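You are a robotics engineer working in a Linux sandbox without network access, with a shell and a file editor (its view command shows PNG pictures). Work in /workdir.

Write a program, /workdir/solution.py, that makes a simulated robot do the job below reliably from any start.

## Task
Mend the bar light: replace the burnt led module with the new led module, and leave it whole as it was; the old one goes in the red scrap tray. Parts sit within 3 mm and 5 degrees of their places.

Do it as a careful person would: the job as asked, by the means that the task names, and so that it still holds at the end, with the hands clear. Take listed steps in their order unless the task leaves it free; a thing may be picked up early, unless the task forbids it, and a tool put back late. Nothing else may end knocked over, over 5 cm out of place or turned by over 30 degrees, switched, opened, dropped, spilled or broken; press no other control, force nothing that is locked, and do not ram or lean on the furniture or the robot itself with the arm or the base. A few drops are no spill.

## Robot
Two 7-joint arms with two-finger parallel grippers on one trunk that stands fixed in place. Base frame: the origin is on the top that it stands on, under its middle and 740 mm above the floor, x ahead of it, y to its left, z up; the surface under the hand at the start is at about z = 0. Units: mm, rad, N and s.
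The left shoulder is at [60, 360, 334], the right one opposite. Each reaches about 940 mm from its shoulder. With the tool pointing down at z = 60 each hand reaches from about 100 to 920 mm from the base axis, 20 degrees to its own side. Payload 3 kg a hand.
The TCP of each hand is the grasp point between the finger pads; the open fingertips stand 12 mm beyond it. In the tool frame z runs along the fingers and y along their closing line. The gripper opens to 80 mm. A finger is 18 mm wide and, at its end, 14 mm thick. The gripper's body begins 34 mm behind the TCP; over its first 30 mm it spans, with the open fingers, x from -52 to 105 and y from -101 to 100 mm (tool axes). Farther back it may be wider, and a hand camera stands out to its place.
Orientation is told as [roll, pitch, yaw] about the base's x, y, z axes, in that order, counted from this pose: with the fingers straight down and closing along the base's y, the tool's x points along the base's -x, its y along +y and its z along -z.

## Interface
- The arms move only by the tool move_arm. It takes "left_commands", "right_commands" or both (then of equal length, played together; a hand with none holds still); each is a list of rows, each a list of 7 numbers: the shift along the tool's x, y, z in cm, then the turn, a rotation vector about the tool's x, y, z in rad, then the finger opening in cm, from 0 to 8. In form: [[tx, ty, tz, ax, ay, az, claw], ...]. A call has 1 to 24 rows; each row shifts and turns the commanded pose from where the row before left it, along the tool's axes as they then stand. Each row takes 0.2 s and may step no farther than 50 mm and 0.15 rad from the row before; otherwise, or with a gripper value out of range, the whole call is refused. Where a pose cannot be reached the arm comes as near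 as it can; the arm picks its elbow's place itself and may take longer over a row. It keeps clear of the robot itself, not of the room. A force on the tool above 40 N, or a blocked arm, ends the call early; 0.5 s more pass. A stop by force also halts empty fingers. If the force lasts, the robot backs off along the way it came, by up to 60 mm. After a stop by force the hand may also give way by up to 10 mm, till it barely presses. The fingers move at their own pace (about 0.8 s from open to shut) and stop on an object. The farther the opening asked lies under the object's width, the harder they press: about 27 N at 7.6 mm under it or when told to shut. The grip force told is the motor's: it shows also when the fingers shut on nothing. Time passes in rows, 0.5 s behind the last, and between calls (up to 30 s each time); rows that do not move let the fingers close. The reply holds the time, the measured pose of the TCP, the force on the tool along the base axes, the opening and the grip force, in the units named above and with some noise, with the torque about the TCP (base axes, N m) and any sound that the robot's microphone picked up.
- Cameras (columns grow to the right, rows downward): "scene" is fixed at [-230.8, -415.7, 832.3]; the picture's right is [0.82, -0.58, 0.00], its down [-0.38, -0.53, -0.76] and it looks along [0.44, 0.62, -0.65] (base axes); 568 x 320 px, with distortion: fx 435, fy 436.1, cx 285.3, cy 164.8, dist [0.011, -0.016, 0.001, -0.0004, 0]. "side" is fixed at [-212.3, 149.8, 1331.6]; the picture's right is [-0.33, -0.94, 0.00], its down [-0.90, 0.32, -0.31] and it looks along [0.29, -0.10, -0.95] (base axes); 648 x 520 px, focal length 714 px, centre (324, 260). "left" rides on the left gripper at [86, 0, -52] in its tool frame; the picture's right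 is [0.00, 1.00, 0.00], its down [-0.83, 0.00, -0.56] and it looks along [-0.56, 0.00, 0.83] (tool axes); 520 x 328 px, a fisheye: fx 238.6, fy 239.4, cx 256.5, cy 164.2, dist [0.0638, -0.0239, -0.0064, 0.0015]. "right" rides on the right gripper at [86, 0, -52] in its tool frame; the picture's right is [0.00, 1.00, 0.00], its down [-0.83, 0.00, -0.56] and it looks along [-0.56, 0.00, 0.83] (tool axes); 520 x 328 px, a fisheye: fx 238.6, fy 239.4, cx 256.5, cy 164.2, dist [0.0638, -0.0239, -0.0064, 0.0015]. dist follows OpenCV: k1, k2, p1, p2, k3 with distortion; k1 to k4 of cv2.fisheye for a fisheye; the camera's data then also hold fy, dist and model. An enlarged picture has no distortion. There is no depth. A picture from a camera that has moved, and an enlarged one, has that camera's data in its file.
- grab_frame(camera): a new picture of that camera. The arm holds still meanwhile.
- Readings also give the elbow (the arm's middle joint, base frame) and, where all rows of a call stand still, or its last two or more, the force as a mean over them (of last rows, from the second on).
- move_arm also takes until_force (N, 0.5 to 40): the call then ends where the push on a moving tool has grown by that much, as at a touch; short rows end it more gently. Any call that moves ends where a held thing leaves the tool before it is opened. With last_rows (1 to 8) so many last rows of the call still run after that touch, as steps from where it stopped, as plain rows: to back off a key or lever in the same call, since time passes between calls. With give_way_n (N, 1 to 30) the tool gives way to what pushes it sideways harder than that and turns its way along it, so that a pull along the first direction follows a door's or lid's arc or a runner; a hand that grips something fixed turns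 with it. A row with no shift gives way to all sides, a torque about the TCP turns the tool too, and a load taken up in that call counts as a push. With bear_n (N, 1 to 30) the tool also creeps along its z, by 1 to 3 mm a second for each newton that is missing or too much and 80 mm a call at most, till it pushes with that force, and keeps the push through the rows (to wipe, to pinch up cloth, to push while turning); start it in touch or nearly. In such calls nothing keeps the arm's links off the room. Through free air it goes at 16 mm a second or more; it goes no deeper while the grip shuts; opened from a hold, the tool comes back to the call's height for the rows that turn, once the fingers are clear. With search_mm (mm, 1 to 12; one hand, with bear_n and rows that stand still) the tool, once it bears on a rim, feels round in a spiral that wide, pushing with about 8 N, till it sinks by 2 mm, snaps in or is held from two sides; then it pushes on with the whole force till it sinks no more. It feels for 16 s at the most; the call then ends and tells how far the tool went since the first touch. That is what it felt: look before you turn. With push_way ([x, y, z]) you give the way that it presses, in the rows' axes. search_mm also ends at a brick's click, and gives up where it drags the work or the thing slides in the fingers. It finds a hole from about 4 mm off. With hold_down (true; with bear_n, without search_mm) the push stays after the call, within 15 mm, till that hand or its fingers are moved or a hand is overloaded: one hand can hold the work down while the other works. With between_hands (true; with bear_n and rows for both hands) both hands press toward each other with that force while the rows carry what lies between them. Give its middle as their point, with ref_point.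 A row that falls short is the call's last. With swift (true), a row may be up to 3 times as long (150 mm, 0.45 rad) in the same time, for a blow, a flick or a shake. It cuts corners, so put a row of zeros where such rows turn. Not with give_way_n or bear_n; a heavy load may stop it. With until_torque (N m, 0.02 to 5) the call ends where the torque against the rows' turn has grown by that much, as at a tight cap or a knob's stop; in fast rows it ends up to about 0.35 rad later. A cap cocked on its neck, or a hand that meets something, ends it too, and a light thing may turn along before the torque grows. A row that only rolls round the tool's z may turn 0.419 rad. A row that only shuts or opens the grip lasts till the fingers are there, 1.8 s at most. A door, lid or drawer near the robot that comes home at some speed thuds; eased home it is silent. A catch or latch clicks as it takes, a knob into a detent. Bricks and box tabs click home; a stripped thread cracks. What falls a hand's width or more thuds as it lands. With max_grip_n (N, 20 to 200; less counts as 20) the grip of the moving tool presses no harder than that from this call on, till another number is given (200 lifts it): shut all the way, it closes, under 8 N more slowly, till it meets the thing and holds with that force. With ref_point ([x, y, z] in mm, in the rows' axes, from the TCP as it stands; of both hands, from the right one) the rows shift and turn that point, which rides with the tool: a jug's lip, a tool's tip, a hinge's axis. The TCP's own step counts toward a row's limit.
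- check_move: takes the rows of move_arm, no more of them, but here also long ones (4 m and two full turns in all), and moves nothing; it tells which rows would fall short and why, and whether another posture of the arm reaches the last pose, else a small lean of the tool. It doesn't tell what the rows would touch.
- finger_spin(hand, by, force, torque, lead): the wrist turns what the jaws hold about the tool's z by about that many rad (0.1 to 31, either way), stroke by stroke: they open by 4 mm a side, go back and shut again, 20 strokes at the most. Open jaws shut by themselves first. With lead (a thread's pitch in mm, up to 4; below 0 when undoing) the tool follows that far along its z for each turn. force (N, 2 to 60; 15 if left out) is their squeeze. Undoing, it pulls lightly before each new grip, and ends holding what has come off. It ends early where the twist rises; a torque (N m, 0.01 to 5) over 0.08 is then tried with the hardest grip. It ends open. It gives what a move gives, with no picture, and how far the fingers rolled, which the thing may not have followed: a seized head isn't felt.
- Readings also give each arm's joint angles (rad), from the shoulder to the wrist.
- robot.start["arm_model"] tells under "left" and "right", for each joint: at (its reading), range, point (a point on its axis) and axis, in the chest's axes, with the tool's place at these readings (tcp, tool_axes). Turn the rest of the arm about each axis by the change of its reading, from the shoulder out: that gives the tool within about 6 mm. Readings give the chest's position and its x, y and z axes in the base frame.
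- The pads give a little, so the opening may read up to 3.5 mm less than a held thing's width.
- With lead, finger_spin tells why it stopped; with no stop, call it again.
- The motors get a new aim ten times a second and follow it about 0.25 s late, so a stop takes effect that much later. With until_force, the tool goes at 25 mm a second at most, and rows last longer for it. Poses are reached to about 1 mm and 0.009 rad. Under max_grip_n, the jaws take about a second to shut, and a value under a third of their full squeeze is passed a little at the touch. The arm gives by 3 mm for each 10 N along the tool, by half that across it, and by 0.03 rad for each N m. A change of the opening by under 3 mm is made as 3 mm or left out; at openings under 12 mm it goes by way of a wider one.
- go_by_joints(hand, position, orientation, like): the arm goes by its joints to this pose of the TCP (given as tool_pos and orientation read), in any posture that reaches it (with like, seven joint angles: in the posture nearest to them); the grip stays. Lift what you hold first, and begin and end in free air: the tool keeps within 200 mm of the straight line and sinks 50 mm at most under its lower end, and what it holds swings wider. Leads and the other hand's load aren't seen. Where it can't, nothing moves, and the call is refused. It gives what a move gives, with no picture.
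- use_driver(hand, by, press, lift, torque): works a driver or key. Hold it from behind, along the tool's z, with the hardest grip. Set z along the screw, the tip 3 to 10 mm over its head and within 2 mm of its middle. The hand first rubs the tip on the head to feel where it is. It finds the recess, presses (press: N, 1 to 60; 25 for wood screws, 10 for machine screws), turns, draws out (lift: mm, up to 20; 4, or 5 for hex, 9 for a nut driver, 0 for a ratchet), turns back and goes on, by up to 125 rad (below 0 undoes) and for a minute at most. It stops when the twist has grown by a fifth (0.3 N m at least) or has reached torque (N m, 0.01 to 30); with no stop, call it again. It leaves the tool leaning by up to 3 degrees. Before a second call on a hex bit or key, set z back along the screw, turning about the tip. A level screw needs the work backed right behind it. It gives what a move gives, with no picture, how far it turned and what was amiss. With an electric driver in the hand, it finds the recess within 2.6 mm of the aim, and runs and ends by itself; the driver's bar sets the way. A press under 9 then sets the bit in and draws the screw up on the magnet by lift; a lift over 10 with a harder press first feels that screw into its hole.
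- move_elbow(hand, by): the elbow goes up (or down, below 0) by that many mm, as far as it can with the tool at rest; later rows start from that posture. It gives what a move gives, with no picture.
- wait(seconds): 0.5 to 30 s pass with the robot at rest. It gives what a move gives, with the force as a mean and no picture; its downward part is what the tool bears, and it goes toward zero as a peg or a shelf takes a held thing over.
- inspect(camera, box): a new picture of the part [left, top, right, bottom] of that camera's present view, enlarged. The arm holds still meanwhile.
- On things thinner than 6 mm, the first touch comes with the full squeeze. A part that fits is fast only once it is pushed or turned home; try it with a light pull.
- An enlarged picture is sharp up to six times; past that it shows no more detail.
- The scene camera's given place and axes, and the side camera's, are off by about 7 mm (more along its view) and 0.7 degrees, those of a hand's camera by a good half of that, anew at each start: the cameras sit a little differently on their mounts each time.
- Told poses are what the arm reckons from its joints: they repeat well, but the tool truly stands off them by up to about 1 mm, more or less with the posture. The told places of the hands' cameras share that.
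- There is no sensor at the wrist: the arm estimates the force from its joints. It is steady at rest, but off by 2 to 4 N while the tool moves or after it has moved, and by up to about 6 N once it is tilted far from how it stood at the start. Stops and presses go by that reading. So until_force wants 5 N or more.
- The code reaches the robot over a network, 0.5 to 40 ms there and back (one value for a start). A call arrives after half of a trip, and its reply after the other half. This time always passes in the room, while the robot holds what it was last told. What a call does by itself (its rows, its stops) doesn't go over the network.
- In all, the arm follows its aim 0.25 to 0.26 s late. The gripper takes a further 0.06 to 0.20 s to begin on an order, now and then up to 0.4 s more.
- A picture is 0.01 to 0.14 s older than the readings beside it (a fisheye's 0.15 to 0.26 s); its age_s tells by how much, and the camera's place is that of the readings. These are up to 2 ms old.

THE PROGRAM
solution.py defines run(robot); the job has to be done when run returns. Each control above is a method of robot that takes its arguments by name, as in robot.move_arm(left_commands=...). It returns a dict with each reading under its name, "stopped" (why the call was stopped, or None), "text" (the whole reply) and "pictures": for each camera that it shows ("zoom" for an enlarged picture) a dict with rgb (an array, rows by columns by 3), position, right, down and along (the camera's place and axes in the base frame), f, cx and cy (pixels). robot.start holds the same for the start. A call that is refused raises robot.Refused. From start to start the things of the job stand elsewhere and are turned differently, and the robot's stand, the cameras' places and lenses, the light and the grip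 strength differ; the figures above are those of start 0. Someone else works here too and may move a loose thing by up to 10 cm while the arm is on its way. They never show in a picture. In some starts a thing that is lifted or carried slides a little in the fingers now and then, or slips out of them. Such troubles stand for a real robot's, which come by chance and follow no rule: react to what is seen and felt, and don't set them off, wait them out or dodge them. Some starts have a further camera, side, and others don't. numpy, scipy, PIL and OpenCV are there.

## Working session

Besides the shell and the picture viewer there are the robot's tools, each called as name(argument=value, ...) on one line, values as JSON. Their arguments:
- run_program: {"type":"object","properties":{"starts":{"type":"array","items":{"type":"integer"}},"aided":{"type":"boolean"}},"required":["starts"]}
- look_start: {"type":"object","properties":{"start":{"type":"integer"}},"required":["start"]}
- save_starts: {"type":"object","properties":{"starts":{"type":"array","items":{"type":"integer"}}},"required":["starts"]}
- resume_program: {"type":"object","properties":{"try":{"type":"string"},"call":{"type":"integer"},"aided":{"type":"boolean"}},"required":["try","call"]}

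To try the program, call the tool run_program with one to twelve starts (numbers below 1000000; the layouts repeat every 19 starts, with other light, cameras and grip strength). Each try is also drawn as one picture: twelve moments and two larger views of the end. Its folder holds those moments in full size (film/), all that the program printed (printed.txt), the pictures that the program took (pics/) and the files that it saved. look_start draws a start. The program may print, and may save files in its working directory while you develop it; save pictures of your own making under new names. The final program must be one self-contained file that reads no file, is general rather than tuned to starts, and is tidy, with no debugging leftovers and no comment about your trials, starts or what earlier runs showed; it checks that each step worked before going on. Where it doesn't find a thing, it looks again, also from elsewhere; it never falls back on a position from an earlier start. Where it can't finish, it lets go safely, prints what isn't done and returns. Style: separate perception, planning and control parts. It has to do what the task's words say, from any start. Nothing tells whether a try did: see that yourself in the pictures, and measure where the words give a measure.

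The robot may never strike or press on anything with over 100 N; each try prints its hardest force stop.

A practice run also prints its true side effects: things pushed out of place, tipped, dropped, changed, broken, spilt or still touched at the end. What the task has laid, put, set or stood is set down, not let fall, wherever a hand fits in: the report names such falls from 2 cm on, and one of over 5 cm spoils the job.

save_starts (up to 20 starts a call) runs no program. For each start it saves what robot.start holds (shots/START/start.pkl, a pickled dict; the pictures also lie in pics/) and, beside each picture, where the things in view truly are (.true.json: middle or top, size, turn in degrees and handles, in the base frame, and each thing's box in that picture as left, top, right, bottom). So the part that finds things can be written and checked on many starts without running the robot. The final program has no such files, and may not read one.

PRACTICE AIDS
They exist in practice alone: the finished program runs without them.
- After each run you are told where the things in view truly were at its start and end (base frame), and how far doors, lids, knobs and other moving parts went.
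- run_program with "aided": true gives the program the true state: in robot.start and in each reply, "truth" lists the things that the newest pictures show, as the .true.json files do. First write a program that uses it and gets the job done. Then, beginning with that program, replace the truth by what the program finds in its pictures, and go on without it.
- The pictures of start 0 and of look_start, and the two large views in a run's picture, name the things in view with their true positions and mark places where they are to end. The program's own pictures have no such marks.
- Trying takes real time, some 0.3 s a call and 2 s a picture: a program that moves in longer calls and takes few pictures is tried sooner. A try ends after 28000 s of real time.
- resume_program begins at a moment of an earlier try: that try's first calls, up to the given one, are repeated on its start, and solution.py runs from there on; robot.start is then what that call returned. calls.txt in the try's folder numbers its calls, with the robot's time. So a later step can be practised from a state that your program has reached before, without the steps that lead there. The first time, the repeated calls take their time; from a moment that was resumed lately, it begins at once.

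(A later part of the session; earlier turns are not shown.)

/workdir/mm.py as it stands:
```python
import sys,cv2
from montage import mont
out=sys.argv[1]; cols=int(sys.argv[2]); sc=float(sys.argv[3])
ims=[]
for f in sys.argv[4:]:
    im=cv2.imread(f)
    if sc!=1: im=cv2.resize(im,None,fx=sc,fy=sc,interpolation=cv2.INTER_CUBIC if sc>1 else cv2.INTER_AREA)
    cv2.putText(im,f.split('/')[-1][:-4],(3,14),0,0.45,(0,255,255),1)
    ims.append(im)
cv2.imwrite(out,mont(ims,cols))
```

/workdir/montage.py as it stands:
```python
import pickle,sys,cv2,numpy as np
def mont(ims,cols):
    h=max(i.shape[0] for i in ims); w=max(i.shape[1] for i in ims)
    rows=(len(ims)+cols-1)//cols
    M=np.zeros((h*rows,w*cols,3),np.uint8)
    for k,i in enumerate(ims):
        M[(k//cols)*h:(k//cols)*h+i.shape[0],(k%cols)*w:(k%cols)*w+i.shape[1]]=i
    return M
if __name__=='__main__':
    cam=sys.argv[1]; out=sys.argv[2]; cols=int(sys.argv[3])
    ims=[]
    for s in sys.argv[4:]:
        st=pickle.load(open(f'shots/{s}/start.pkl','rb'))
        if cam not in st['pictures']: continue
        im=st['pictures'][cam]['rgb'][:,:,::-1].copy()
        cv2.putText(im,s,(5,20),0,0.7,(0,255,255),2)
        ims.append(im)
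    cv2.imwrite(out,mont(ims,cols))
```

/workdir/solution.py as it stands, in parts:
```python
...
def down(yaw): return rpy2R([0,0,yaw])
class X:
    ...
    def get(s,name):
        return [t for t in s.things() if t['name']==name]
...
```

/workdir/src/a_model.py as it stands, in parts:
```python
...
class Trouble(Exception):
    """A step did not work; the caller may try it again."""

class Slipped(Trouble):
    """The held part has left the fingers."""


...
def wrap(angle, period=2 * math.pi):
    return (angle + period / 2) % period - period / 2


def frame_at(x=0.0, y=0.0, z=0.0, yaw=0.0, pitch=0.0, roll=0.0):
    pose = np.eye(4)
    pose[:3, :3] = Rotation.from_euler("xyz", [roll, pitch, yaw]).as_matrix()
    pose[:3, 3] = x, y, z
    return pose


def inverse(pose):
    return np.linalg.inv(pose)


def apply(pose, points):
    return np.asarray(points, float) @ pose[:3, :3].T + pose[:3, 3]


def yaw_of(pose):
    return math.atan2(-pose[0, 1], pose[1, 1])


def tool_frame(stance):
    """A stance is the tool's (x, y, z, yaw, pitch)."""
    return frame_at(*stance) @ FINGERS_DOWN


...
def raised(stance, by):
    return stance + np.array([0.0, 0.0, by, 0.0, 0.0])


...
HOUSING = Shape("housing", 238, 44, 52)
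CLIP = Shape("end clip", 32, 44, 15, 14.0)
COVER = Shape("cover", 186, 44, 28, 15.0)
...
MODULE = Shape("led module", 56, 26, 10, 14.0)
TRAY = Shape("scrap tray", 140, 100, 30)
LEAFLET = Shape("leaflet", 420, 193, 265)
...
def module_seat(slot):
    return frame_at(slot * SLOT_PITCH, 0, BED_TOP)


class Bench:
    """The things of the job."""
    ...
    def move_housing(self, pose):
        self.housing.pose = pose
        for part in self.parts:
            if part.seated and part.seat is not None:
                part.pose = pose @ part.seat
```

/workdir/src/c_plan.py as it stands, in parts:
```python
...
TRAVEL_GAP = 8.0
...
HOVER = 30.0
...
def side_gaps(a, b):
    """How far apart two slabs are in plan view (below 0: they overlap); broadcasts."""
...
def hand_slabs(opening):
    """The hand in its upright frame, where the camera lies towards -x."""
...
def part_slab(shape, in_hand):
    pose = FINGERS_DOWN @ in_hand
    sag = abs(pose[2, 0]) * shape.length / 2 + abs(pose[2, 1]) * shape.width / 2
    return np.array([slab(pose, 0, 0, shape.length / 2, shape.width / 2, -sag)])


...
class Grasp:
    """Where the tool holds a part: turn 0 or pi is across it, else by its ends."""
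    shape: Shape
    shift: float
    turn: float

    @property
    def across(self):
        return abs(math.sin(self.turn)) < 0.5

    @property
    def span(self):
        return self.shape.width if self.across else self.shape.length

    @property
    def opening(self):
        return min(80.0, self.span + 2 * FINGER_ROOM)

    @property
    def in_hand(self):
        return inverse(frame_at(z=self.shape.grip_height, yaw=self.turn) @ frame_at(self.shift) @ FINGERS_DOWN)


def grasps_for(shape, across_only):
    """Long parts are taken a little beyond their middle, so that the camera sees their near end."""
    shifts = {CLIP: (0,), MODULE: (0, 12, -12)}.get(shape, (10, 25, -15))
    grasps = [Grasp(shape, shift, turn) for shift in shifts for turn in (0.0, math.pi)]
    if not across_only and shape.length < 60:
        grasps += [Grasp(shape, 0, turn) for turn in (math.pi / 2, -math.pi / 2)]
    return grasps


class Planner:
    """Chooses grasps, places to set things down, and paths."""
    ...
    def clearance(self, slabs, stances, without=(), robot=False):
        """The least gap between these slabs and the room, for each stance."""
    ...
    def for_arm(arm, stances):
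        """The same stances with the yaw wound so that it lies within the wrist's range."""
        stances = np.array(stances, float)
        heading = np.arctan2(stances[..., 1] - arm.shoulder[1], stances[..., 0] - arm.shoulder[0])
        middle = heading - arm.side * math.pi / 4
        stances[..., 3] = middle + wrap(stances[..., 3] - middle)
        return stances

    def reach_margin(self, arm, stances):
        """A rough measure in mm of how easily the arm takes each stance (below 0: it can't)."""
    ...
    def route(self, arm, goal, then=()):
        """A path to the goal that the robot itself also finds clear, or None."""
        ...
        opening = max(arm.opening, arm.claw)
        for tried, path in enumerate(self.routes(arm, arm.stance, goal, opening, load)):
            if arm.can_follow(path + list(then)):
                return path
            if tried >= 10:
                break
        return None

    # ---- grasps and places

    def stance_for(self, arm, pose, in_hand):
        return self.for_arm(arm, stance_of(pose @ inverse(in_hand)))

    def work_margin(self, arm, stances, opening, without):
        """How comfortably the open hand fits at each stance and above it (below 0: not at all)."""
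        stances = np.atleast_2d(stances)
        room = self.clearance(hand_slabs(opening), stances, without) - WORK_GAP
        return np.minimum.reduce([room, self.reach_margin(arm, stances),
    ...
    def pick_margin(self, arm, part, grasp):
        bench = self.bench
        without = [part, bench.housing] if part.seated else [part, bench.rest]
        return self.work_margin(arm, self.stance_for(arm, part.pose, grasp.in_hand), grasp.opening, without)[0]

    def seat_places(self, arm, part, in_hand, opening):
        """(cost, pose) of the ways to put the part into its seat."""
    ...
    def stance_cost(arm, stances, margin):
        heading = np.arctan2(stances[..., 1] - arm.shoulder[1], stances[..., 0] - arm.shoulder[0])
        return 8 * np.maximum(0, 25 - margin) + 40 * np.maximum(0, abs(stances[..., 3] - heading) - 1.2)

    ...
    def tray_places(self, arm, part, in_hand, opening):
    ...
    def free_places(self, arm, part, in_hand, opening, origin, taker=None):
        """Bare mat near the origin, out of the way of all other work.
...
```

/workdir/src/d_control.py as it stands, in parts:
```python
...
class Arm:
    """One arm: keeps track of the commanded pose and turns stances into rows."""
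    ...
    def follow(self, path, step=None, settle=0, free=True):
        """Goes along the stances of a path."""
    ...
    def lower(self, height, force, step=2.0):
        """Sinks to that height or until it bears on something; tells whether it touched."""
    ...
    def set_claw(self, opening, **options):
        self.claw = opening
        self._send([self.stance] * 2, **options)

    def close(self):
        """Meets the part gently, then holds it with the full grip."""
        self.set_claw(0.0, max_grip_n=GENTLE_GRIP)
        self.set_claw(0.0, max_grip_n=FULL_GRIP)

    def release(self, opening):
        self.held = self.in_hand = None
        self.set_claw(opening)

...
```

View /workdir/start0/pics/000_scene.png

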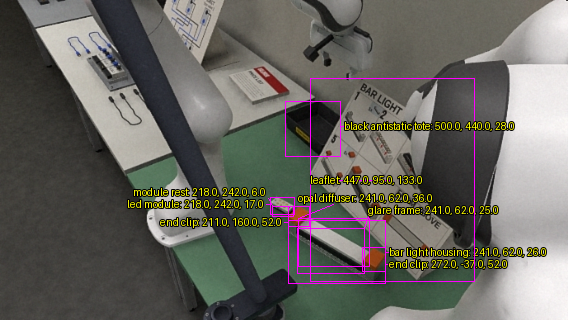

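```bash
cd /workdir && ls runs/008_start5/pics | head -60 && cat e1.py && cat runs/008_start5/pics/$(ls runs/008_start5/pics | grep json | head -3 | tail -1)
```

```text
000_left.json
000_left.png
000_right.json
000_right.png
000_scene.json
000_scene.png
000_side.json
000_side.png
006_left.json
006_left.png
055_left.json
055_left.png
063_left.json
063_left.png
065_left.json
065_left.png
066_zoom.json
066_zoom.png
086_left.json
086_left.png
087_zoom.json
087_zoom.png
def run(robot):
    x=X(robot); h='left'
    aim=list(x.pose(h))
    def mv(p,R,step,still=0,**kw):
        rows=x.rows(h,p,R,step,frm=tuple(aim))+[[0,0,0,0,0,0,x.grip[h]]]*still
        x.upd(robot.move_arm(left_commands=rows,**kw)); aim[:]=[np.array(p,float),R]
        q,Q=x.pose(h)
        return np.round(q-p,1).tolist(), np.round(Rot.from_matrix(Q@R.T).as_rotvec()*1000).astype(int).tolist(), x.last[h+'_ft_force'][2], x.last['stopped'] and 'STOP'
    x.go('right',[400,-560,400],down(0))
    p,R=x.pose(h); mv([p[0],p[1],370],down(0),40); mv([300,50,350],down(-0.7),40); mv([230,-50,200],down(-1.4),40)
    rng=np.random.default_rng(0)
    for k in range(8):
        p=np.array([rng.uniform(170,230),rng.uniform(-150,50),0]); R=down(rng.uniform(-1.8,-1))
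        print('A',mv(p+170*Z,R,30),mv(p+130*Z,R,15),mv(p+130*Z,R,15,still=4))
        print('  B',mv(p+120*Z,R,2),mv(p+110*Z,R,2),mv(p+100*Z,R,2,until_force=6))
        q,Q=x.pose(h); e=(p+100*Z)-q
        print('  C',np.round(e,1),np.round(np.array(mv(p+100*Z+e,R,2)[0])+e,1),np.round(np.array(mv(p+95*Z+e,R,1)[0])+e,1),np.round(np.array(mv(p+90*Z+e,R,1)[0])+e,1))
{"position": [-105.4, 368.8, 821.8], "right": [-0.8278, -0.5611, 0.0], "down": [-0.413, 0.6093, -0.6769], "along": [0.3798, -0.5603, -0.7361], "f": 435.0, "cx": 285.3, "cy": 164.8, "fy": 436.1, "dist": [0.011, -0.016, 0.001, -0.0004, 0], "model": "radial", "age_s": 0.051}
```

```bash
cd /workdir && python3 mm.py v/r8.png 3 1.25 runs/008_start5/pics/006_left.png runs/008_start5/pics/055_left.png runs/008_start5/pics/063_left.png runs/008_start5/pics/065_left.png runs/008_start5/pics/066_zoom.png runs/008_start5/pics/086_left.png && ls runs/003_start0/pics runs/004_start0/pics runs/007_start7/pics | grep png | tr '\n' ' '
```

```text
000_left.png 000_right.png 000_scene.png 000_side.png 003_left.png 006_left.png 008_left.png 010_left.png 021_side.png 023_left.png 024_side.png 000_left.png 000_right.png 000_scene.png 000_side.png 010_zoom.png 023_zoom.png 031_right.png 039_right.png 040_scene.png 041_zoom.png 049_right.png 050_zoom.png 057_right.png 066_right.png 067_zoom.png 069_right.png 070_zoom.png 071_side.png 072_zoom.png 000_left.png 000_right.png 000_scene.png 000_side.png 007_left.png 008_zoom.png 009_zoom.png 011_left.png 012_zoom.png 013_zoom.png 015_left.png 016_zoom.png 017_zoom.png 
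```

View /workdir/v/r8.png

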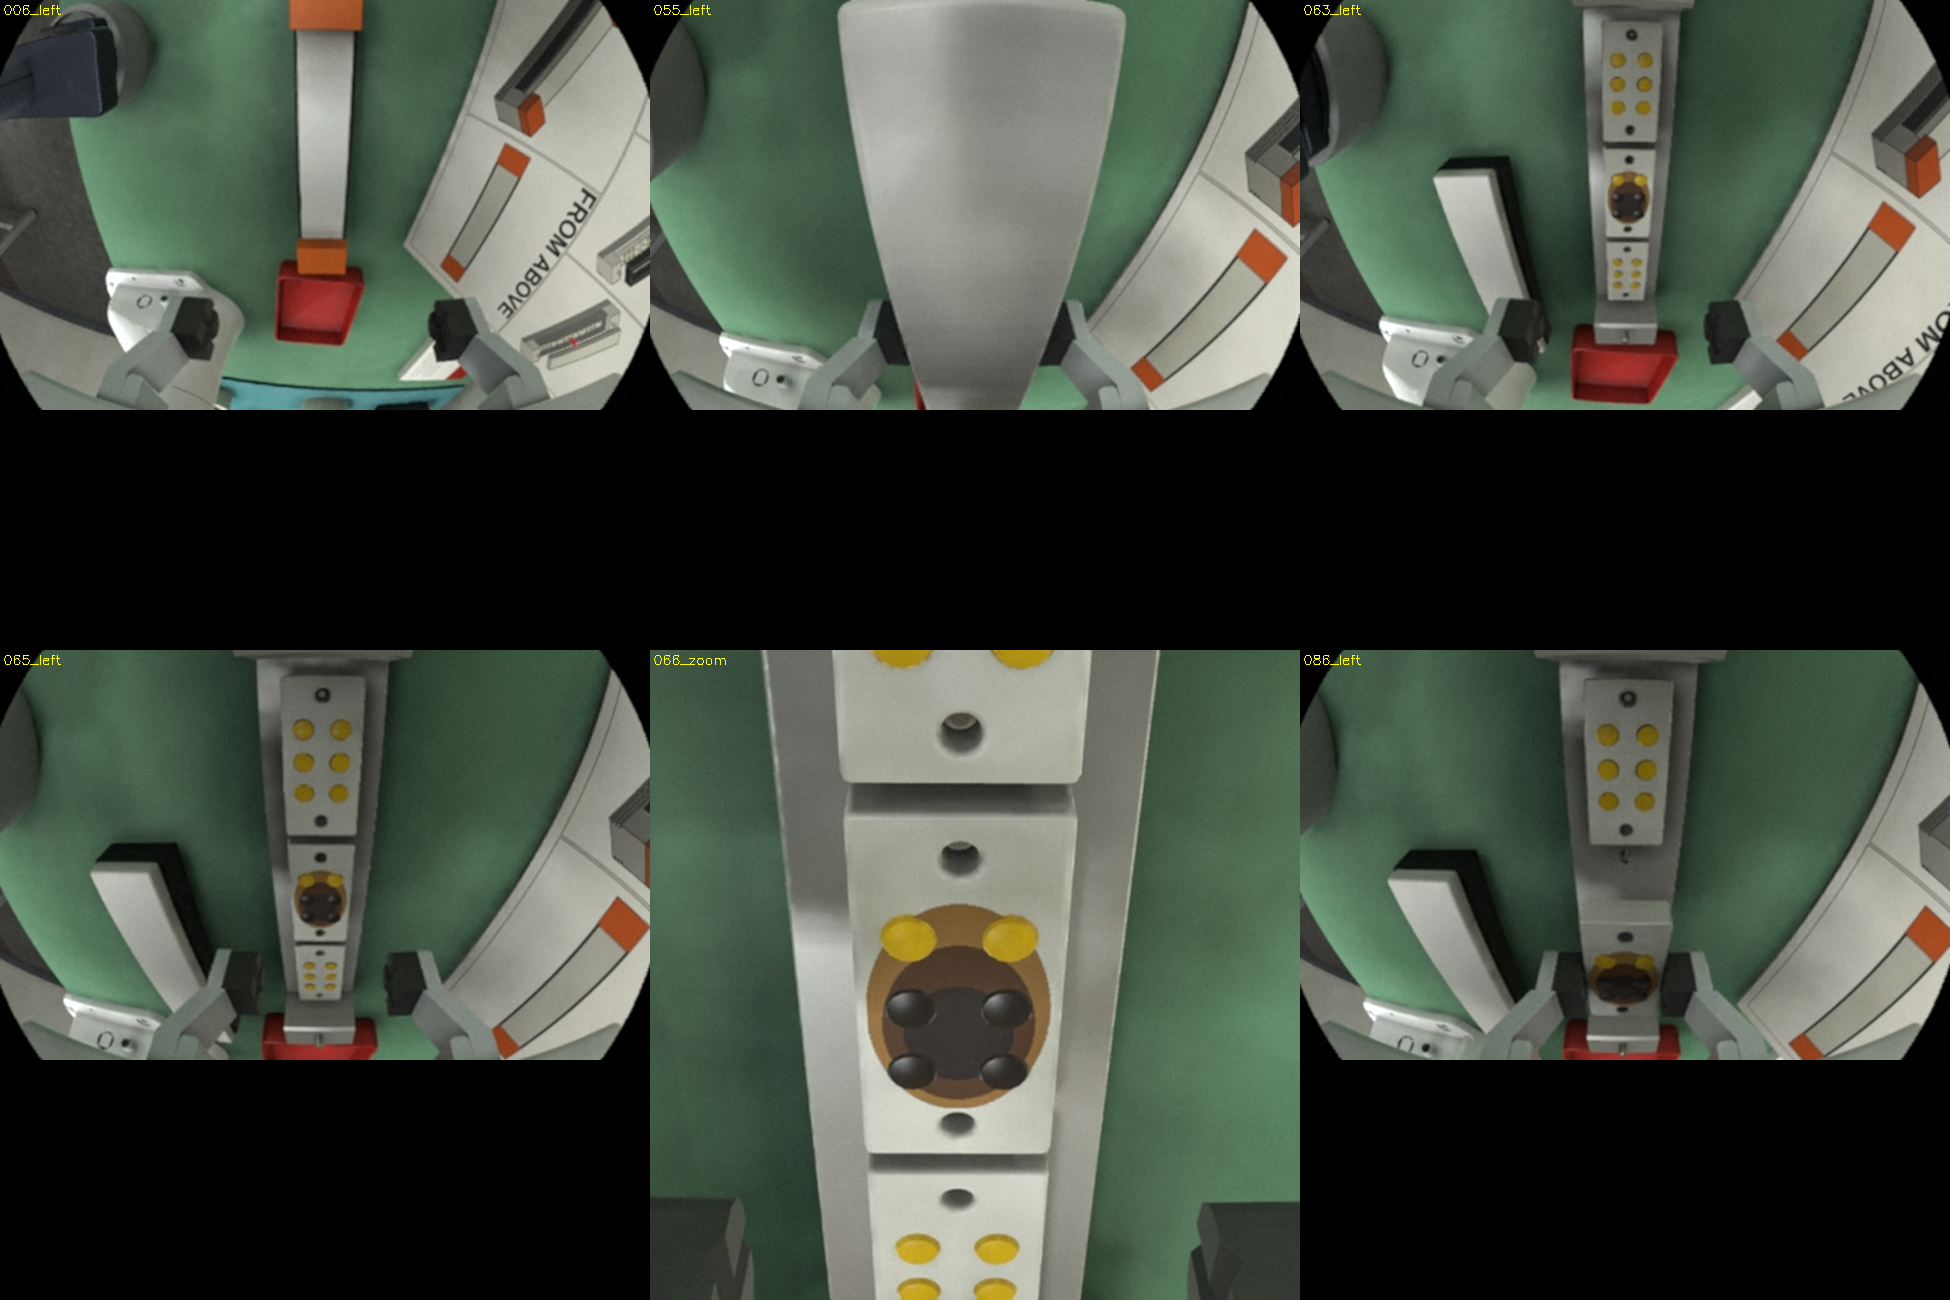

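```bash
cd /workdir && python3 mm.py v/scenes.png 4 0.85 $(for s in 0 1 3 4 5 8 9 10 12 13 14 15 16 17 18 11; do echo shots/$s/pics/000_scene.png; done)
```

```text
(no output)
```

View /workdir/v/scenes.png

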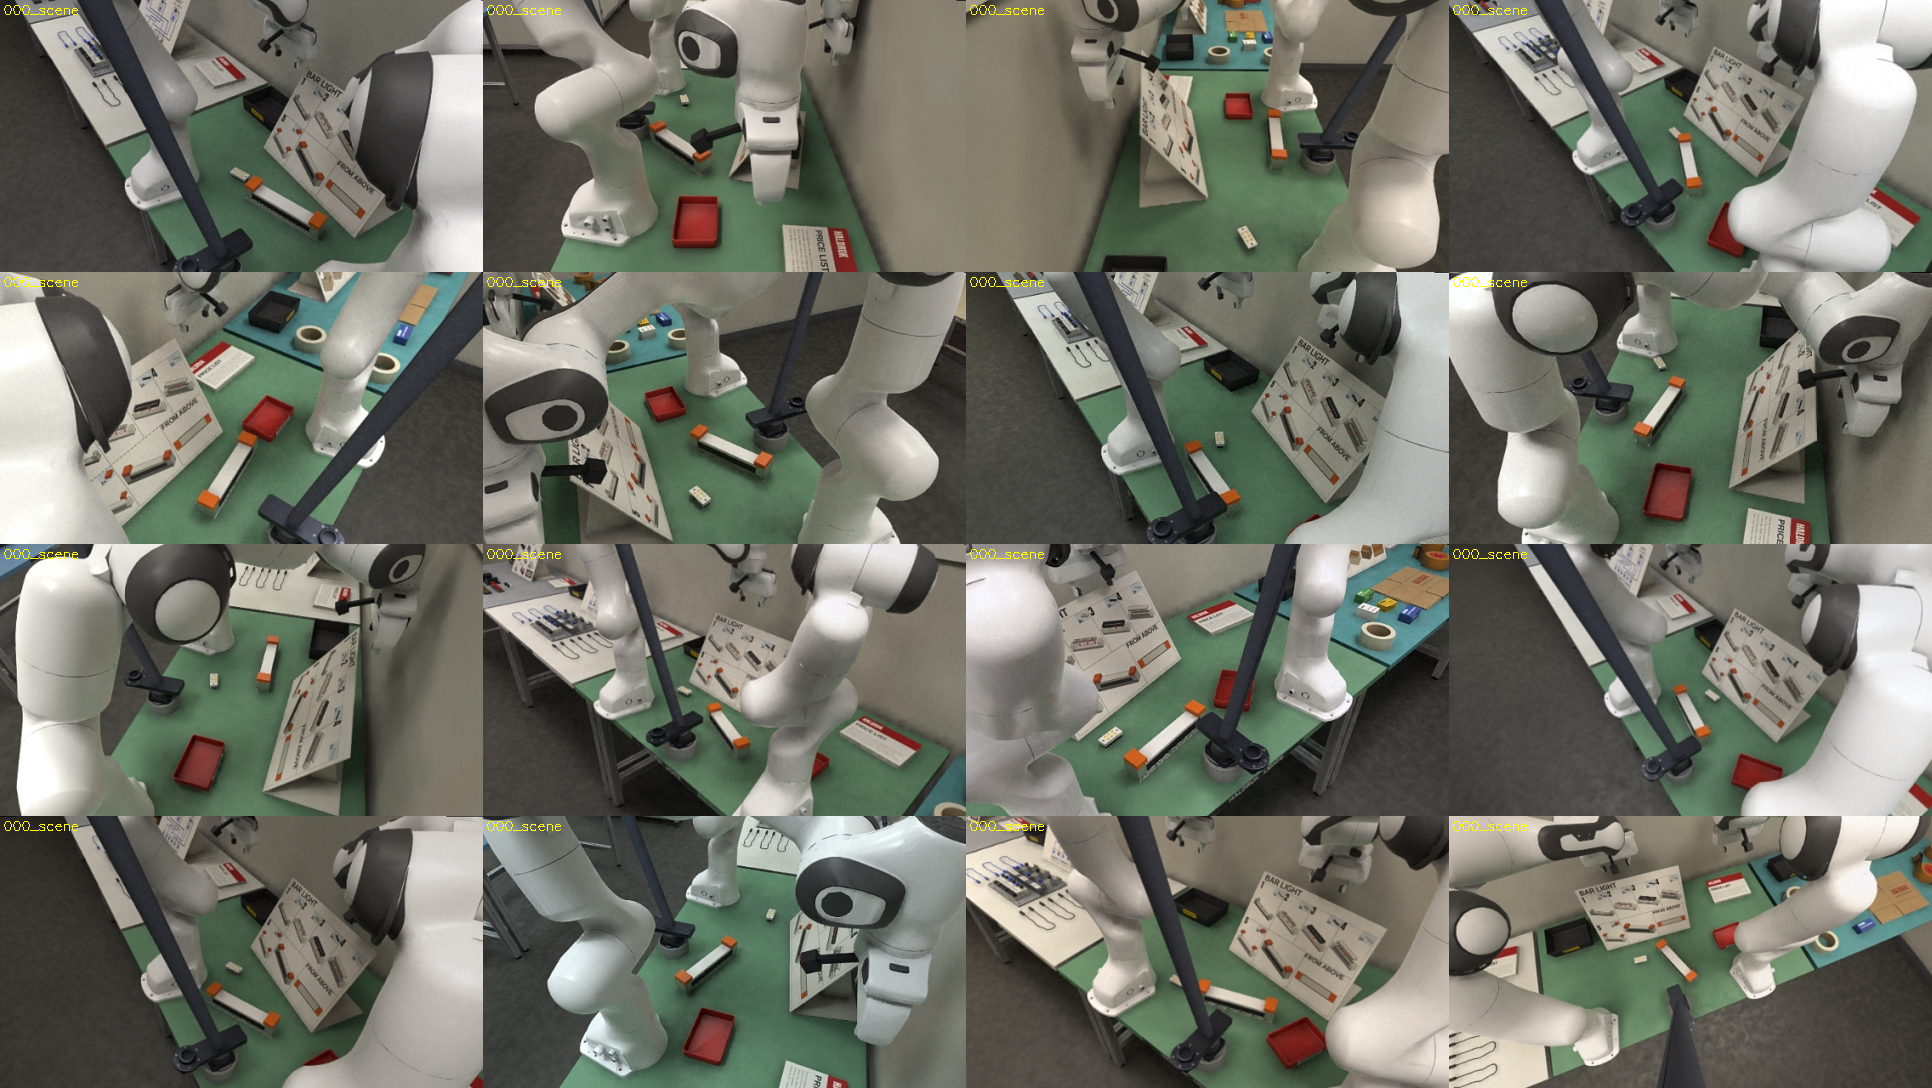

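```bash
cd /workdir && df -h . | tail -1 && cat > src/e_task.py <<'EOF'


# ======================================================================
# The job
# ======================================================================

SAFE_HEIGHT = 400.0
GUARD_FORCE = 10.0
SNAP_FORCE = 30.0
SEAT_TOLERANCE = 3.0    # a part that misses its pins or peg stays 6 mm high or more
MAX_SETBACKS = 25


def drift(pose, other):
    """How far two poses are apart, counting a turn as the way of a point 60 mm out."""
    return np.hypot(*(pose[:2, 3] - other[:2, 3])) + 60 * abs(wrap(yaw_of(pose) - yaw_of(other)))


class Job:

    def __init__(self, robot):
        self.arms = [Arm(robot, "right"), Arm(robot, "left")]
        self.bench = Bench()
        self.mat = Mat()
        self.eyes = Eyes(robot, self.bench, self.mat)
        self.planner = Planner(self.bench, self.mat, self.arms)
        self.working = None
        self.binned = False

    # ---- getting about

    def park(self, arm):
        arm.follow([raised(arm.stance, max(0.0, SAFE_HEIGHT - arm.stance[2]))] if arm.stance[2] > 200 else [arm.stance])
        self.go(arm, self.planner.for_arm(arm, [300, arm.side * 760, SAFE_HEIGHT, arm.side * 0.8, 0]))

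    def engage(self, arm):
        """Only one arm is over the mat at a time."""
        if self.working is not None and self.working is not arm:
            self.park(self.working)
        self.working = arm

    def go(self, arm, goal, then=(), settle=0):
        path = self.planner.route(arm, goal, then)
        if path is None:
            raise Unreachable(f"the {arm.name} arm finds no way to {np.round(goal[:3])}")
        arm.follow(path, settle=settle)

    def look_from(self, arm, stance):
        self.go(arm, stance, settle=2)
        return self.eyes.look(arm)

    def views_from(self, arm, stances):
        """Pictures from those of the stances that the arm gets to."""
        for stance in stances:
            try:
                yield self.look_from(arm, stance)
            except Unreachable:
                continue

    # ---- finding things

    def survey(self):
        bench = self.bench
        for arm in self.arms:
            arm.follow([raised(arm.stance, SAFE_HEIGHT - arm.stance[2])])
        self.park(self.arms[1])
        for arm in self.arms:
            self.engage(arm)
            views = list(self.views_from(arm, self.planner.survey_stances(arm)[:2]))
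            for thing in (bench.leaflet, bench.housing, bench.tray, bench.spare):
                self.eyes.locate(thing, views)
            for thing in (bench.leaflet, bench.housing):
                if thing.pose is None:
                    self.hunt(thing)
            self.calibrate(arm)
        for thing in (bench.tray, bench.spare):
            if thing.pose is None:
                self.hunt(thing)

    def calibrate(self, arm):
        housing = self.bench.housing
        for _ in range(4):
            self.engage(arm)
            views = list(self.views_from(arm, self.planner.calibration_stances(arm)))
            if self.eyes.calibrate(arm, views):
                return
            self.hunt(housing)
        raise Trouble(f"the {arm.name} camera could not be calibrated")

    def hunt(self, thing):
        """Looks for a thing: first round its last place, then over the whole mat, with either arm."""
        first = self.working
        arms = [first] if first.held else sorted(self.arms, key=lambda arm: arm is not first)
        for arm in arms:
            self.engage(arm)
            stances = self.planner.survey_stances(arm)
            if thing.pose is not None:
                stances = self.planner.lookouts(arm, thing.pose[:3, 3], 170, 2) + stances
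            for view in self.views_from(arm, stances):
                if self.eyes.locate(thing, [view]):
                    return
        raise Trouble(f"the {thing.label} was not found")

    def sight(self, arm, thing):
        """Brings a thing's pose up to date; tells whether it was where it was believed to be."""
        believed = thing.pose
        if not self.eyes.locate(thing, [self.eyes.look(arm)]):
            self.hunt(thing)
            return False
        return drift(believed, thing.pose) < 8

    # ---- taking a part

    def pick(self, arm, part, grasp):
        anchor = self.bench.housing if part.seated else part
        self.engage(arm)
        target = self.planner.stance_for(arm, part.pose, grasp.in_hand)
        self.go(arm, raised(target, HOVER), then=[target], settle=2)
        arm.set_claw(grasp.opening)
        if not self.sight(arm, anchor):
            raise Trouble(f"the {anchor.label} lies elsewhere")
        target = self.planner.stance_for(arm, part.pose, grasp.in_hand)
        arm.follow([raised(target, HOVER - 5)], settle=1)
        if arm.lower(target[2], GUARD_FORCE) and arm.stance[2] > target[2] + 1.5:
            raise Trouble(f"the fingers met something above the {part.label}")
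        arm.close()
        if abs(arm.opening - grasp.span + 1) > 3:
            arm.set_claw(grasp.opening)
            raise Trouble(f"the fingers did not close on the {part.label}")
        arm.held, arm.in_hand = part, inverse(tool_frame(target)) @ part.pose
        if part.seated and part.shape is CLIP:
            self.unsnap(arm, grasp)
        part.seated = False
        arm.follow([raised(arm.stance, 14)], step=3.5, free=False)
        arm.follow([raised(target, HOVER + 10)], step=10, settle=2)
        self.check_hold(arm, self.eyes.look(arm))

    def unsnap(self, arm, grasp):
        """A straight pull would lift the whole light; a slight twist frees the clip."""
        start = arm.stance
        arm.heard()
        for twist in (0.02, 0.035, 0.05):
            arm.follow([start + [0, 0, 0.5, twist, 0], start + [0, 0, 1.0, -twist, 0], raised(start, 1.5)],
                       settle=1, free=False)
            if "pop" in arm.heard():
                return
        print("no pop")

    def check_hold(self, arm, view):
        if not self.eyes.measure_hold(arm, view):
            raise Trouble(f"the {arm.held.label} is not seen in the fingers")

    # ---- setting a part down

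    def approach(self, arm, pose_of, anchor):
        """Brings the held part over its goal, by a last look at both; gives the stance that sets it down."""
        planner = self.planner
        for _ in range(4):
            target = planner.stance_for(arm, pose_of(), arm.in_hand)
            believed = None if anchor is None else anchor.pose
            view = next(self.views_from(arm, planner.peeks(arm, target)), None)
            if view is None:
                raise Unreachable(f"the {arm.name} arm does not reach the place of the {arm.held.label}")
            self.check_hold(arm, view)
            if anchor is not None and not self.eyes.locate(anchor, [view]):
                self.hunt(anchor)
            elif anchor is None or drift(believed, anchor.pose) < 8:
                target = planner.stance_for(arm, pose_of(), arm.in_hand)
                self.go(arm, raised(target, planner.hover_for(arm, target)), then=[target], settle=1)
                return target
        raise Trouble(f"the place of the {arm.held.label} keeps changing")

    def set_down(self, arm, target, tolerance):
        arm.lower(target[2] - 0.5, GUARD_FORCE)
        if arm.stance[2] > target[2] + tolerance:
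            arm.follow([raised(arm.stance, 20)], step=5)
            raise Trouble(f"the {arm.held.label} came to rest too high")

    def let_go(self, arm, pose, opening):
        part = arm.held
        arm.release(opening)
        part.pose = pose
        arm.follow([raised(arm.stance, 20)], step=7, free=False)
        arm.follow([raised(arm.stance, HOVER - 10)], settle=2)

    def snap(self, arm, target):
        arm.heard()
        for depth in (5.0, 7.0, 9.0, 11.0):
            stopped = arm.lower(target[2] - depth, SNAP_FORCE, step=1.0)
            if "snap" in arm.heard():
                break
            if stopped:
                print("no snap")
                break
        arm.follow([raised(target, -1.0)], step=2, free=False)

    def place(self, arm, goal, grasp):
        bench, part = self.bench, arm.held
        anchor = {SEAT: bench.housing, SCRAP: bench.tray}.get(goal.kind)
        places = self.planner.places(arm, part, goal, arm.in_hand, grasp.opening, arm.stance)
        for _, pose in places:
            offset = pose if anchor is None else inverse(anchor.pose) @ pose
            def pose_of():
                return offset if anchor is None else anchor.pose @ offset
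            try:
                target = self.approach(arm, pose_of, anchor)
                break
            except Unreachable:
                continue
        else:
            raise Unreachable(f"the {arm.name} arm has nowhere to put the {part.label}")
        self.set_down(arm, target, SEAT_TOLERANCE if goal.kind == SEAT else 6.0)
        if goal.kind == SEAT and part.shape is CLIP:
            self.snap(arm, target)
        self.let_go(arm, pose_of(), grasp.opening)
        self.confirm(arm, part, goal)

    def confirm(self, arm, part, goal):
        bench = self.bench
        view = self.eyes.look(arm)
        if goal.kind == SEAT:
            part.seated = True
            if self.eyes.locate(bench.housing, [view]) and self.eyes.in_seat(part, [view]):
                return
            raise Trouble(f"the {part.label} is not seen in its seat")
        if not self.eyes.locate(part, [view]):
            self.hunt(part)

    # ---- the order of the work

    def in_tray(self, part):
        x, y, _ = apply(inverse(self.bench.tray.pose), part.pose[:3, 3])
        return not part.seated and abs(x) < TRAY.length / 2 - 10 and abs(y) < TRAY.width / 2 - 10

    def next_move(self):
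        """The part to be moved next and its goal, or None when all is done."""
        bench = self.bench
        if not bench.spare.seated:
            for part in (*bench.clips, bench.cover):
                if part.seated:
                    return part, Goal(ASIDE)
            if bench.burnt.seat is None:
                self.find_burnt()
        if not self.in_tray(bench.burnt):
            return bench.burnt, Goal(SCRAP)
        for part in (bench.spare, bench.cover, *bench.clips):
            if not part.seated:
                return part, Goal(SEAT)
        return None

    def find_burnt(self):
        bench, arm = self.bench, self.working
        for view in self.views_from(arm, self.planner.lookouts(arm, bench.housing.pose[:3, 3], 130, 3)):
            if self.eyes.locate(bench.housing, [view]):
                slot = self.eyes.burnt_slot(view)
                if slot is not None:
                    bench.burnt.seat = bench.spare.seat = module_seat(slot)
                    bench.move_housing(bench.housing.pose)
                    return
        self.hunt(bench.housing)
        raise Trouble("the burnt module was not made out")

    def transfer(self, part, goal):
        for arm, grasp, stage in self.planner.transfers(part, goal, self.working):
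            try:
                self.pick(arm, part, grasp)
            except Unreachable:
                continue
            self.deliver(arm, stage, grasp)
            return
        raise Unreachable(f"neither arm can move the {part.label}")

    def deliver(self, arm, goal, grasp):
        for attempt in range(4):
            try:
                return self.place(arm, goal, grasp)
            except Trouble as trouble:
                if arm.held is None or isinstance(trouble, Slipped):
                    raise
                print("again:", trouble)
                if isinstance(trouble, Unreachable):
                    break
        self.place(arm, Goal(ASIDE), grasp)

    def recover(self, trouble):
        arm = self.working
        if isinstance(trouble, Slipped):
            part = arm.held
            part.pose = arm.tool @ arm.in_hand
            arm.release(60.0)
            self.hunt(part)
        elif arm.stance[2] < 90:
            arm.follow([raised(arm.stance, HOVER)], step=10)

    def mend(self):
        self.survey()
        for _ in range(MAX_SETBACKS):
            try:
                while (move := self.next_move()) is not None:
                    self.transfer(*move)
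                self.park(self.working)
                return
            except Trouble as trouble:
                print("setback:", trouble)
                self.recover(trouble)
        raise Trouble("too many setbacks")


def run(robot):
    job = Job(robot)
    try:
        job.mend()
    except Trouble as trouble:
        print("Not finished:", trouble)
EOF
python3 - <<'EOF'
import re
p='/workdir/src/a_model.py'; s=open(p).read()
s=s.replace('''class Slipped(Trouble):''','''class Unreachable(Trouble):
    """The arm has no clear way to where it should go."""


class Slipped(Trouble):''')
open(p,'w').write(s)
p='/workdir/src/c_plan.py'; s=open(p).read()
s=s.replace('''def grasps_for(''','''ASIDE, SEAT, SCRAP = "aside", "seat", "scrap"


@dataclass
class Goal:
    """Where a part is to go; if aside, then maybe for the taker to carry it on."""
    kind: str
    taker: object = None


def grasps_for(''')
s=s.replace('''    # ---- grasps and places
''','''    # ---- where to look from

    def survey_stances(self, arm):
        spots = [(330, 330, 2.1), (230, 60, 1.6), (260, -200, 1.7), (380, 420, 1.6), (300, 0, 2.6), (200, -60, 0.3)]
        return [self.for_arm(arm, [x, arm.side * y, 300, -arm.side * yaw, 0]) for x, y, yaw in spots]

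    def stances_facing(self, arm, point, height):
        """Stances at that height, all round a point, from which the camera has it in plain view."""
        yaws = np.arange(-12, 12) * math.pi / 12
        back = (height + 52 - point[2]) * 0.6 - 86
        stances = self.for_arm(arm, np.stack(np.broadcast_arrays(
            point[0] - back * np.cos(yaws), point[1] - back * np.sin(yaws), height, yaws, 0.0), axis=-1))
        clear = self.clearance(hand_slabs(80), stances) > TRAVEL_GAP + 10
        return stances[clear & (self.reach_margin(arm, stances) > 10)]

    def lookouts(self, arm, point, height, count):
        """Stances that face a point from different sides, the nearest first."""
        for rise in (0, 80, 160):
            stances = self.stances_facing(arm, point, height + rise)
            if len(stances):
                break
        chosen = []
        for stance in sorted(stances, key=lambda q: np.linalg.norm((q - arm.stance) * [1, 1, 1, 100, 0])):
            if len(chosen) < count and all(abs(wrap(stance[3] - q[3])) > 0.9 for q in chosen):
                chosen.append(stance)
        return chosen

    def calibration_stances(self, arm):
        """Views of the light from two heights and from sides far apart."""
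        centre = self.bench.housing.pose[:3, 3]
        chosen = self.lookouts(arm, centre, 230, 1)
        low = [self.stances_facing(arm, centre, height) for height in (130, 170, 230, 300)]
        for stances in low:
            if len(stances) and np.ptp(stances[:, 3]) > 1.5:
                stances = stances[np.argsort(stances[:, 3])]
                middle = stances[len(stances) // 2, 3]
                return chosen + [stances[np.argmin(abs(stances[:, 3] - middle - turn))] for turn in (-1.3, 0, 1.3)]
        return chosen + self.lookouts(arm, centre, 170, 3)

    def hover_for(self, arm, target):
        """The least height over the target at which the held part may be moved sideways."""
        load = part_slab(arm.held.shape, arm.in_hand)
        for height in range(int(HOVER), 90, 5):
            if self.clearance(load, raised(target, height))[0] > TRAVEL_GAP + 2:
                return float(height)
        return 90.0

    def peeks(self, arm, target):
        """Stances from which the camera sees past the held part to its goal."""
        above = raised(target, self.hover_for(arm, target))
        if arm.held.shape.length < 100:
            return [above]
        sideways = np.array([-math.sin(target[3]), math.cos(target[3]), 0, 0, 0])
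        stances = np.array([above + sideways * offset for offset in (55, -55, 40, -40)])
        margin = np.minimum(self.reach_margin(arm, stances), self.clearance(hand_slabs(44), stances) - TRAVEL_GAP)
        return [stances[i] for i in np.argsort(-np.minimum(margin, 10), kind="stable")] + [above]

    # ---- grasps and places

    def places(self, arm, part, goal, in_hand, opening, origin):
        if goal.kind == SEAT:
            return self.seat_places(arm, part, in_hand, opening)
        if goal.kind == SCRAP:
            return self.tray_places(arm, part, in_hand, opening)
        return self.free_places(arm, part, in_hand, opening, origin, goal.taker)

    def transfers(self, part, goal, working):
        """(arm, grasp, goal) for moving the part, the easiest first; then ways with a stop on the mat."""
        for direct in (True, False):
            ways = []
            for arm in self.arms:
                for grasp in grasps_for(part.shape, across_only=direct or part.seated):
                    margin = self.pick_margin(arm, part, grasp)
                    if margin <= 0:
                        continue
                    origin = self.stance_for(arm, part.pose, grasp.in_hand)
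                    cost = self.stance_cost(arm, origin, margin) + grasp.awkwardness + 150 * (arm is not working)
                    ways.append((cost, arm, grasp, origin))
            plans = []
            for cost, arm, grasp, origin in sorted(ways, key=lambda way: way[0])[:6]:
                for stage in [goal] if direct else [Goal(ASIDE, taker) for taker in self.takers(part, goal)]:
                    places = self.places(arm, part, stage, grasp.in_hand, grasp.opening, origin)
                    if places:
                        plans.append((cost + places[0][0], arm, grasp, stage))
            for _, arm, grasp, stage in sorted(plans, key=lambda plan: plan[0]):
                yield arm, grasp, stage

    def takers(self, part, goal):
        """The arms that could bring the part to its goal once they hold it well."""
        if goal.kind == ASIDE:
            return []
        return [arm for arm in self.arms if any(self.places(arm, part, goal, grasp.in_hand, grasp.opening, None)
                                                for grasp in grasps_for(part.shape, True)[:2])]
''')
s=s.replace('''    turn: float

''','''    turn: float
    awkwardness: float = 0.0

''')
s=s.replace('''    grasps = [Grasp(shape, shift, turn) for shift in shifts for turn in (0.0, math.pi)]''','''    grasps = [Grasp(shape, shift, turn, 120 * rank) for rank, shift in enumerate(shifts) for turn in (0.0, math.pi)]''')
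open(p,'w').write(s)
EOF
cat > src/stub_vision.py <<'EOF'


class Mat:
    """stub: bare mat = rectangle minus strangers"""
    def room_at(self, xy):
        r = np.minimum.reduce([xy[..., 0] - 10, 400 - xy[..., 0], 480 - abs(xy[..., 1])])
        for c, rad in (((0, 0), 60), ((40, 360), 110), ((40, -360), 110)):
            r = np.minimum(r, np.hypot(xy[..., 0] - c[0], xy[..., 1] - c[1]) - rad)
        return r
    def room_under(self, slabs):
        return self.room_at(slabs[..., :2]) - slabs[..., 4]
    def room_from_strangers(self, slabs):
        return side_gaps(slabs, np.array([500, 440, 0, 80, 220, 0.]))


class Eyes:
    def __init__(self, robot, bench, mat):
        self.robot, self.bench, self.mat = robot, bench, mat
        self.truth = {}
    def look(self, arm):
        reply = self.robot.grab_frame(camera=arm.name)
        return reply["truth"]
    @staticmethod
    def pose(t, near=None, period=math.pi):
        yaw = math.radians(t["yaw"])
        if near is not None:
            yaw = yaw_of(near) + wrap(yaw - yaw_of(near), period)
        return frame_at(t["centre"][0], t["centre"][1], round(t["centre"][2] - t["size"][2] / 2), yaw)
    def cands(self, thing, views):
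        b = self.bench
        name = {HOUSING: "bar light housing", CLIP: "end clip", COVER: "glare frame", TRAY: "red scrap tray", LEAFLET: "leaflet",
                MODULE: "burnt led module" if thing is b.burnt else "led module"}[thing.shape]
        c = [t for v in views[::-1] for t in v if t["name"] == name]
        if thing is b.spare and not thing.seated:
            c = [t for t in c if b.housing.pose is None or np.abs(apply(inverse(b.housing.pose), t["centre"])[:2] / [100, 8]).max() > 1 or t["centre"][2] > 23]
        if thing.shape is CLIP:
            other = [k for k in b.clips if k is not thing][0]
            c = [t for t in c if np.hypot(*(np.array(t["centre"][:2]) - other.pose[:2, 3])) > 12]
        if thing.pose is not None:
            c.sort(key=lambda t: np.hypot(*(np.array(t["centre"][:2]) - thing.pose[:2, 3])))
        return c
    def locate(self, thing, views):
        b = self.bench
        c = self.cands(thing, views)
        if not c:
            return False
        t = c[0]
        if t["tilt"] > 5: print("TILTED", t)
        pose = self.pose(t, thing.pose)
        if thing is b.leaflet:
            pose = self.pose(t, frame_at(yaw=-1.57)) @ frame_at(0, -96.5); pose[2, 3] = 0
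        if thing is b.housing:
            b.move_housing(pose)
        else:
            thing.pose = pose
        if thing is b.spare and b.rest.pose is None and pose[2, 3] > 8:
            b.rest.pose = pose @ frame_at(z=-12)
        return True
    def calibrate(self, arm, views):
        return self.locate(self.bench.housing, views[-1:])
    def measure_hold(self, arm, view):
        part = arm.held
        part.pose = arm.tool @ arm.in_hand
        b = self.bench
        name = {CLIP: "end clip", COVER: "glare frame", MODULE: "burnt led module" if part is b.burnt else "led module"}[part.shape]
        c = sorted([t for t in view if t["name"] == name], key=lambda t: np.linalg.norm(t["centre"] - part.pose[:3, 3]))
        if not c:
            print("held not in truth"); return True
        t = c[0]
        d = inverse(arm.tool)[:3, :3] @ (np.array(t["centre"]) - apply(part.pose, [0, 0, t["size"][2] / 2]))
        if abs(d).max() > 1.3 or t["tilt"] > 0:
            print("  hold off", part.label, np.round(d, 1), "tilt", t["tilt"])
        if abs(d).max() > 25:
            return False
        d[1] = 0; d[abs(d) < 1] = 0
        arm.in_hand = frame_at(*d) @ arm.in_hand
        return True
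    def in_seat(self, part, views):
        c = self.cands(part, views) if part is not self.bench.spare else sorted([t for v in views for t in v if t["name"] == "led module"], key=lambda t: np.hypot(*(np.array(t["centre"][:2]) - part.pose[:2, 3])))
        if not c:
            print("seat not in truth"); return True
        d = np.linalg.norm(self.pose(c[0])[:3, 3] - part.pose[:3, 3])
        if d > 1.6: print("  seat off", part.label, round(d, 1))
        return d < 3.5
    def burnt_slot(self, view):
        c = [t for t in view if t["name"] == "burnt led module"]
        if c:
            slot = round(apply(inverse(self.bench.housing.pose), c[0]["centre"])[0] / 60)
            print("slot", slot)
            return slot
EOF
cat > src/dev.py <<'EOF'


# ---------------------------------------------------------------- dev hooks
import pickle, sys, time, traceback


class Spy:
    """Wraps the robot: logs calls, records pictures with the state."""
    def __init__(self, robot):
        self._r = robot; self.start = robot.start; self.Refused = robot.Refused
        self.job = None; self.shots = []; self.log = []; self.n = 0; self.seen = {}; self.t = 0; self.checks = 0
    def state(self):
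        b = self.job.bench
        names = dict(housing=b.housing, clip0=b.clips[0], clip1=b.clips[1], cover=b.cover, burnt=b.burnt, spare=b.spare, rest=b.rest, tray=b.tray, leaflet=b.leaflet)
        st = {k: dict(pose=v.pose, seat=v.seat, seated=v.seated) for k, v in names.items()}
        arm = self.job.working
        st["held"] = next((k for k, v in names.items() if arm is not None and v is arm.held), None)
        st["in_hand"] = None if arm is None else arm.in_hand
        return st
    def __getattr__(self, name):
        f = getattr(self._r, name)
        def call(**kw):
            r = f(**kw); self.n += 1
            stack = "/".join(fr.name for fr in traceback.extract_stack()[:-1] if fr.name not in ("<module>", "run", "_send", "mend", "call", "<genexpr>", "<listcomp>", "wrapped"))[-70:]
            self.t = r.get("t", self.t)
            if name == "check_move":
                self.checks += 1
                if "would fall short" in r["text"]: self.log.append(f"{self.n} check {stack} {r['text'][:300]!r}")
                return r
            h = "left" if "left_commands" in kw or kw.get("camera") == "left" else "right"
            heard = [l for l in r["text"].splitlines() if l.startswith("heard")]
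            self.log.append(f"{self.n} t={self.t} {name} {h} {stack} pos={r.get(h+'_tool_pos')} o={r.get(h+'_orientation')} F={r.get(h+'_ft_force')} open={r.get(h+'_opening')} {r['stopped'] or ''} {heard or ''} {'OUT OF REACH' if 'out of reach' in r['text'] else ''}")
            if r["stopped"] and "until_force" not in kw: print(f"  #{self.n} STOP {stack[-40:]}: {r['stopped'][:90]}")
            if any("pop" not in l and "snap" not in l for l in heard): print(f"  #{self.n}", heard)
            for cam, p in (r.get("pictures") or {}).items():
                if name in ("grab_frame", "inspect"):
                    p = dict(p); p["png"] = cv2.imencode(".png", p.pop("rgb"))[1]
                    self.shots.append(dict(n=self.n, cam=kw["camera"], kind=cam, pic=p, stack=stack, truth=r.get("truth"), state=self.state(),
                                           reply={k: v for k, v in r.items() if k not in ("pictures", "truth", "text")}))
            if name == "grab_frame" and r.get("truth"):
                self.log.append("      " + "; ".join(f"{t['name'][:9]} {t['centre']} {t['yaw']} {t['tilt']}" for t in r["truth"] if "centre" in t and any(k in t["name"] for k in ("led", "clip", "glare", "opal", "housing", "red", "rest"))))
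            return r
        return call


_Job = Job


def run(robot):
    spy = Spy(robot); t0 = time.time()
    job = spy.job = Job(spy)
    for name in ("pick", "place", "hunt"):
        def wrapped(*a, _f=getattr(job, name), _n=name):
            d = [getattr(x, "label", None) or getattr(x, "name", None) or (x.kind + ("*" if x.taker else "") if hasattr(x, "kind") else f"g{x.shift:.0f}/{x.turn:.1f}") for x in a]
            spy.log.append(f"== {_n} {d}")
            if _n != "place": print(f"#{spy.n} {_n}", *d, end="; " if _n == "pick" else "\n")
            else: print(d[1])
            return _f(*a)
        setattr(job, name, wrapped)
    try:
        MAIN(job)
    except Exception:
        traceback.print_exc(file=sys.stdout)
    finally:
        print("calls", spy.n, "checks", spy.checks, "pics", len(spy.shots), "t", spy.t, "real", round(time.time() - t0), "cpu", round(time.process_time()))
        pickle.dump(spy.shots, open("shots.pkl", "wb")); open("log.txt", "w").write("\n".join(spy.log))


def MAIN(job):
    try:
        job.mend()
    except Trouble as trouble:
        print("Not finished:", trouble)
EOF
cat > build.sh <<'EOF'
#!/bin/bash
# build.sh stub|dev|final [extra file]
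cd /workdir/src
case $1 in
 stub) cat a_model.py stub_vision.py c_plan.py d_control.py e_task.py dev.py $2 > ../solution.py;;
 dev) cat a_model.py b_vision.py c_plan.py d_control.py e_task.py dev.py $2 > ../solution.py;;
 final) cat a_model.py b_vision.py c_plan.py d_control.py e_task.py > ../solution.py;;
esac
python3 -c "import ast;ast.parse(open('/workdir/solution.py').read())" && wc -l ../solution.py
EOF
chmod +x build.sh; ./build.sh stub
```

```text
/dev/vda        252G  1.5G   80G   2% /
1189 ../solution.py
```

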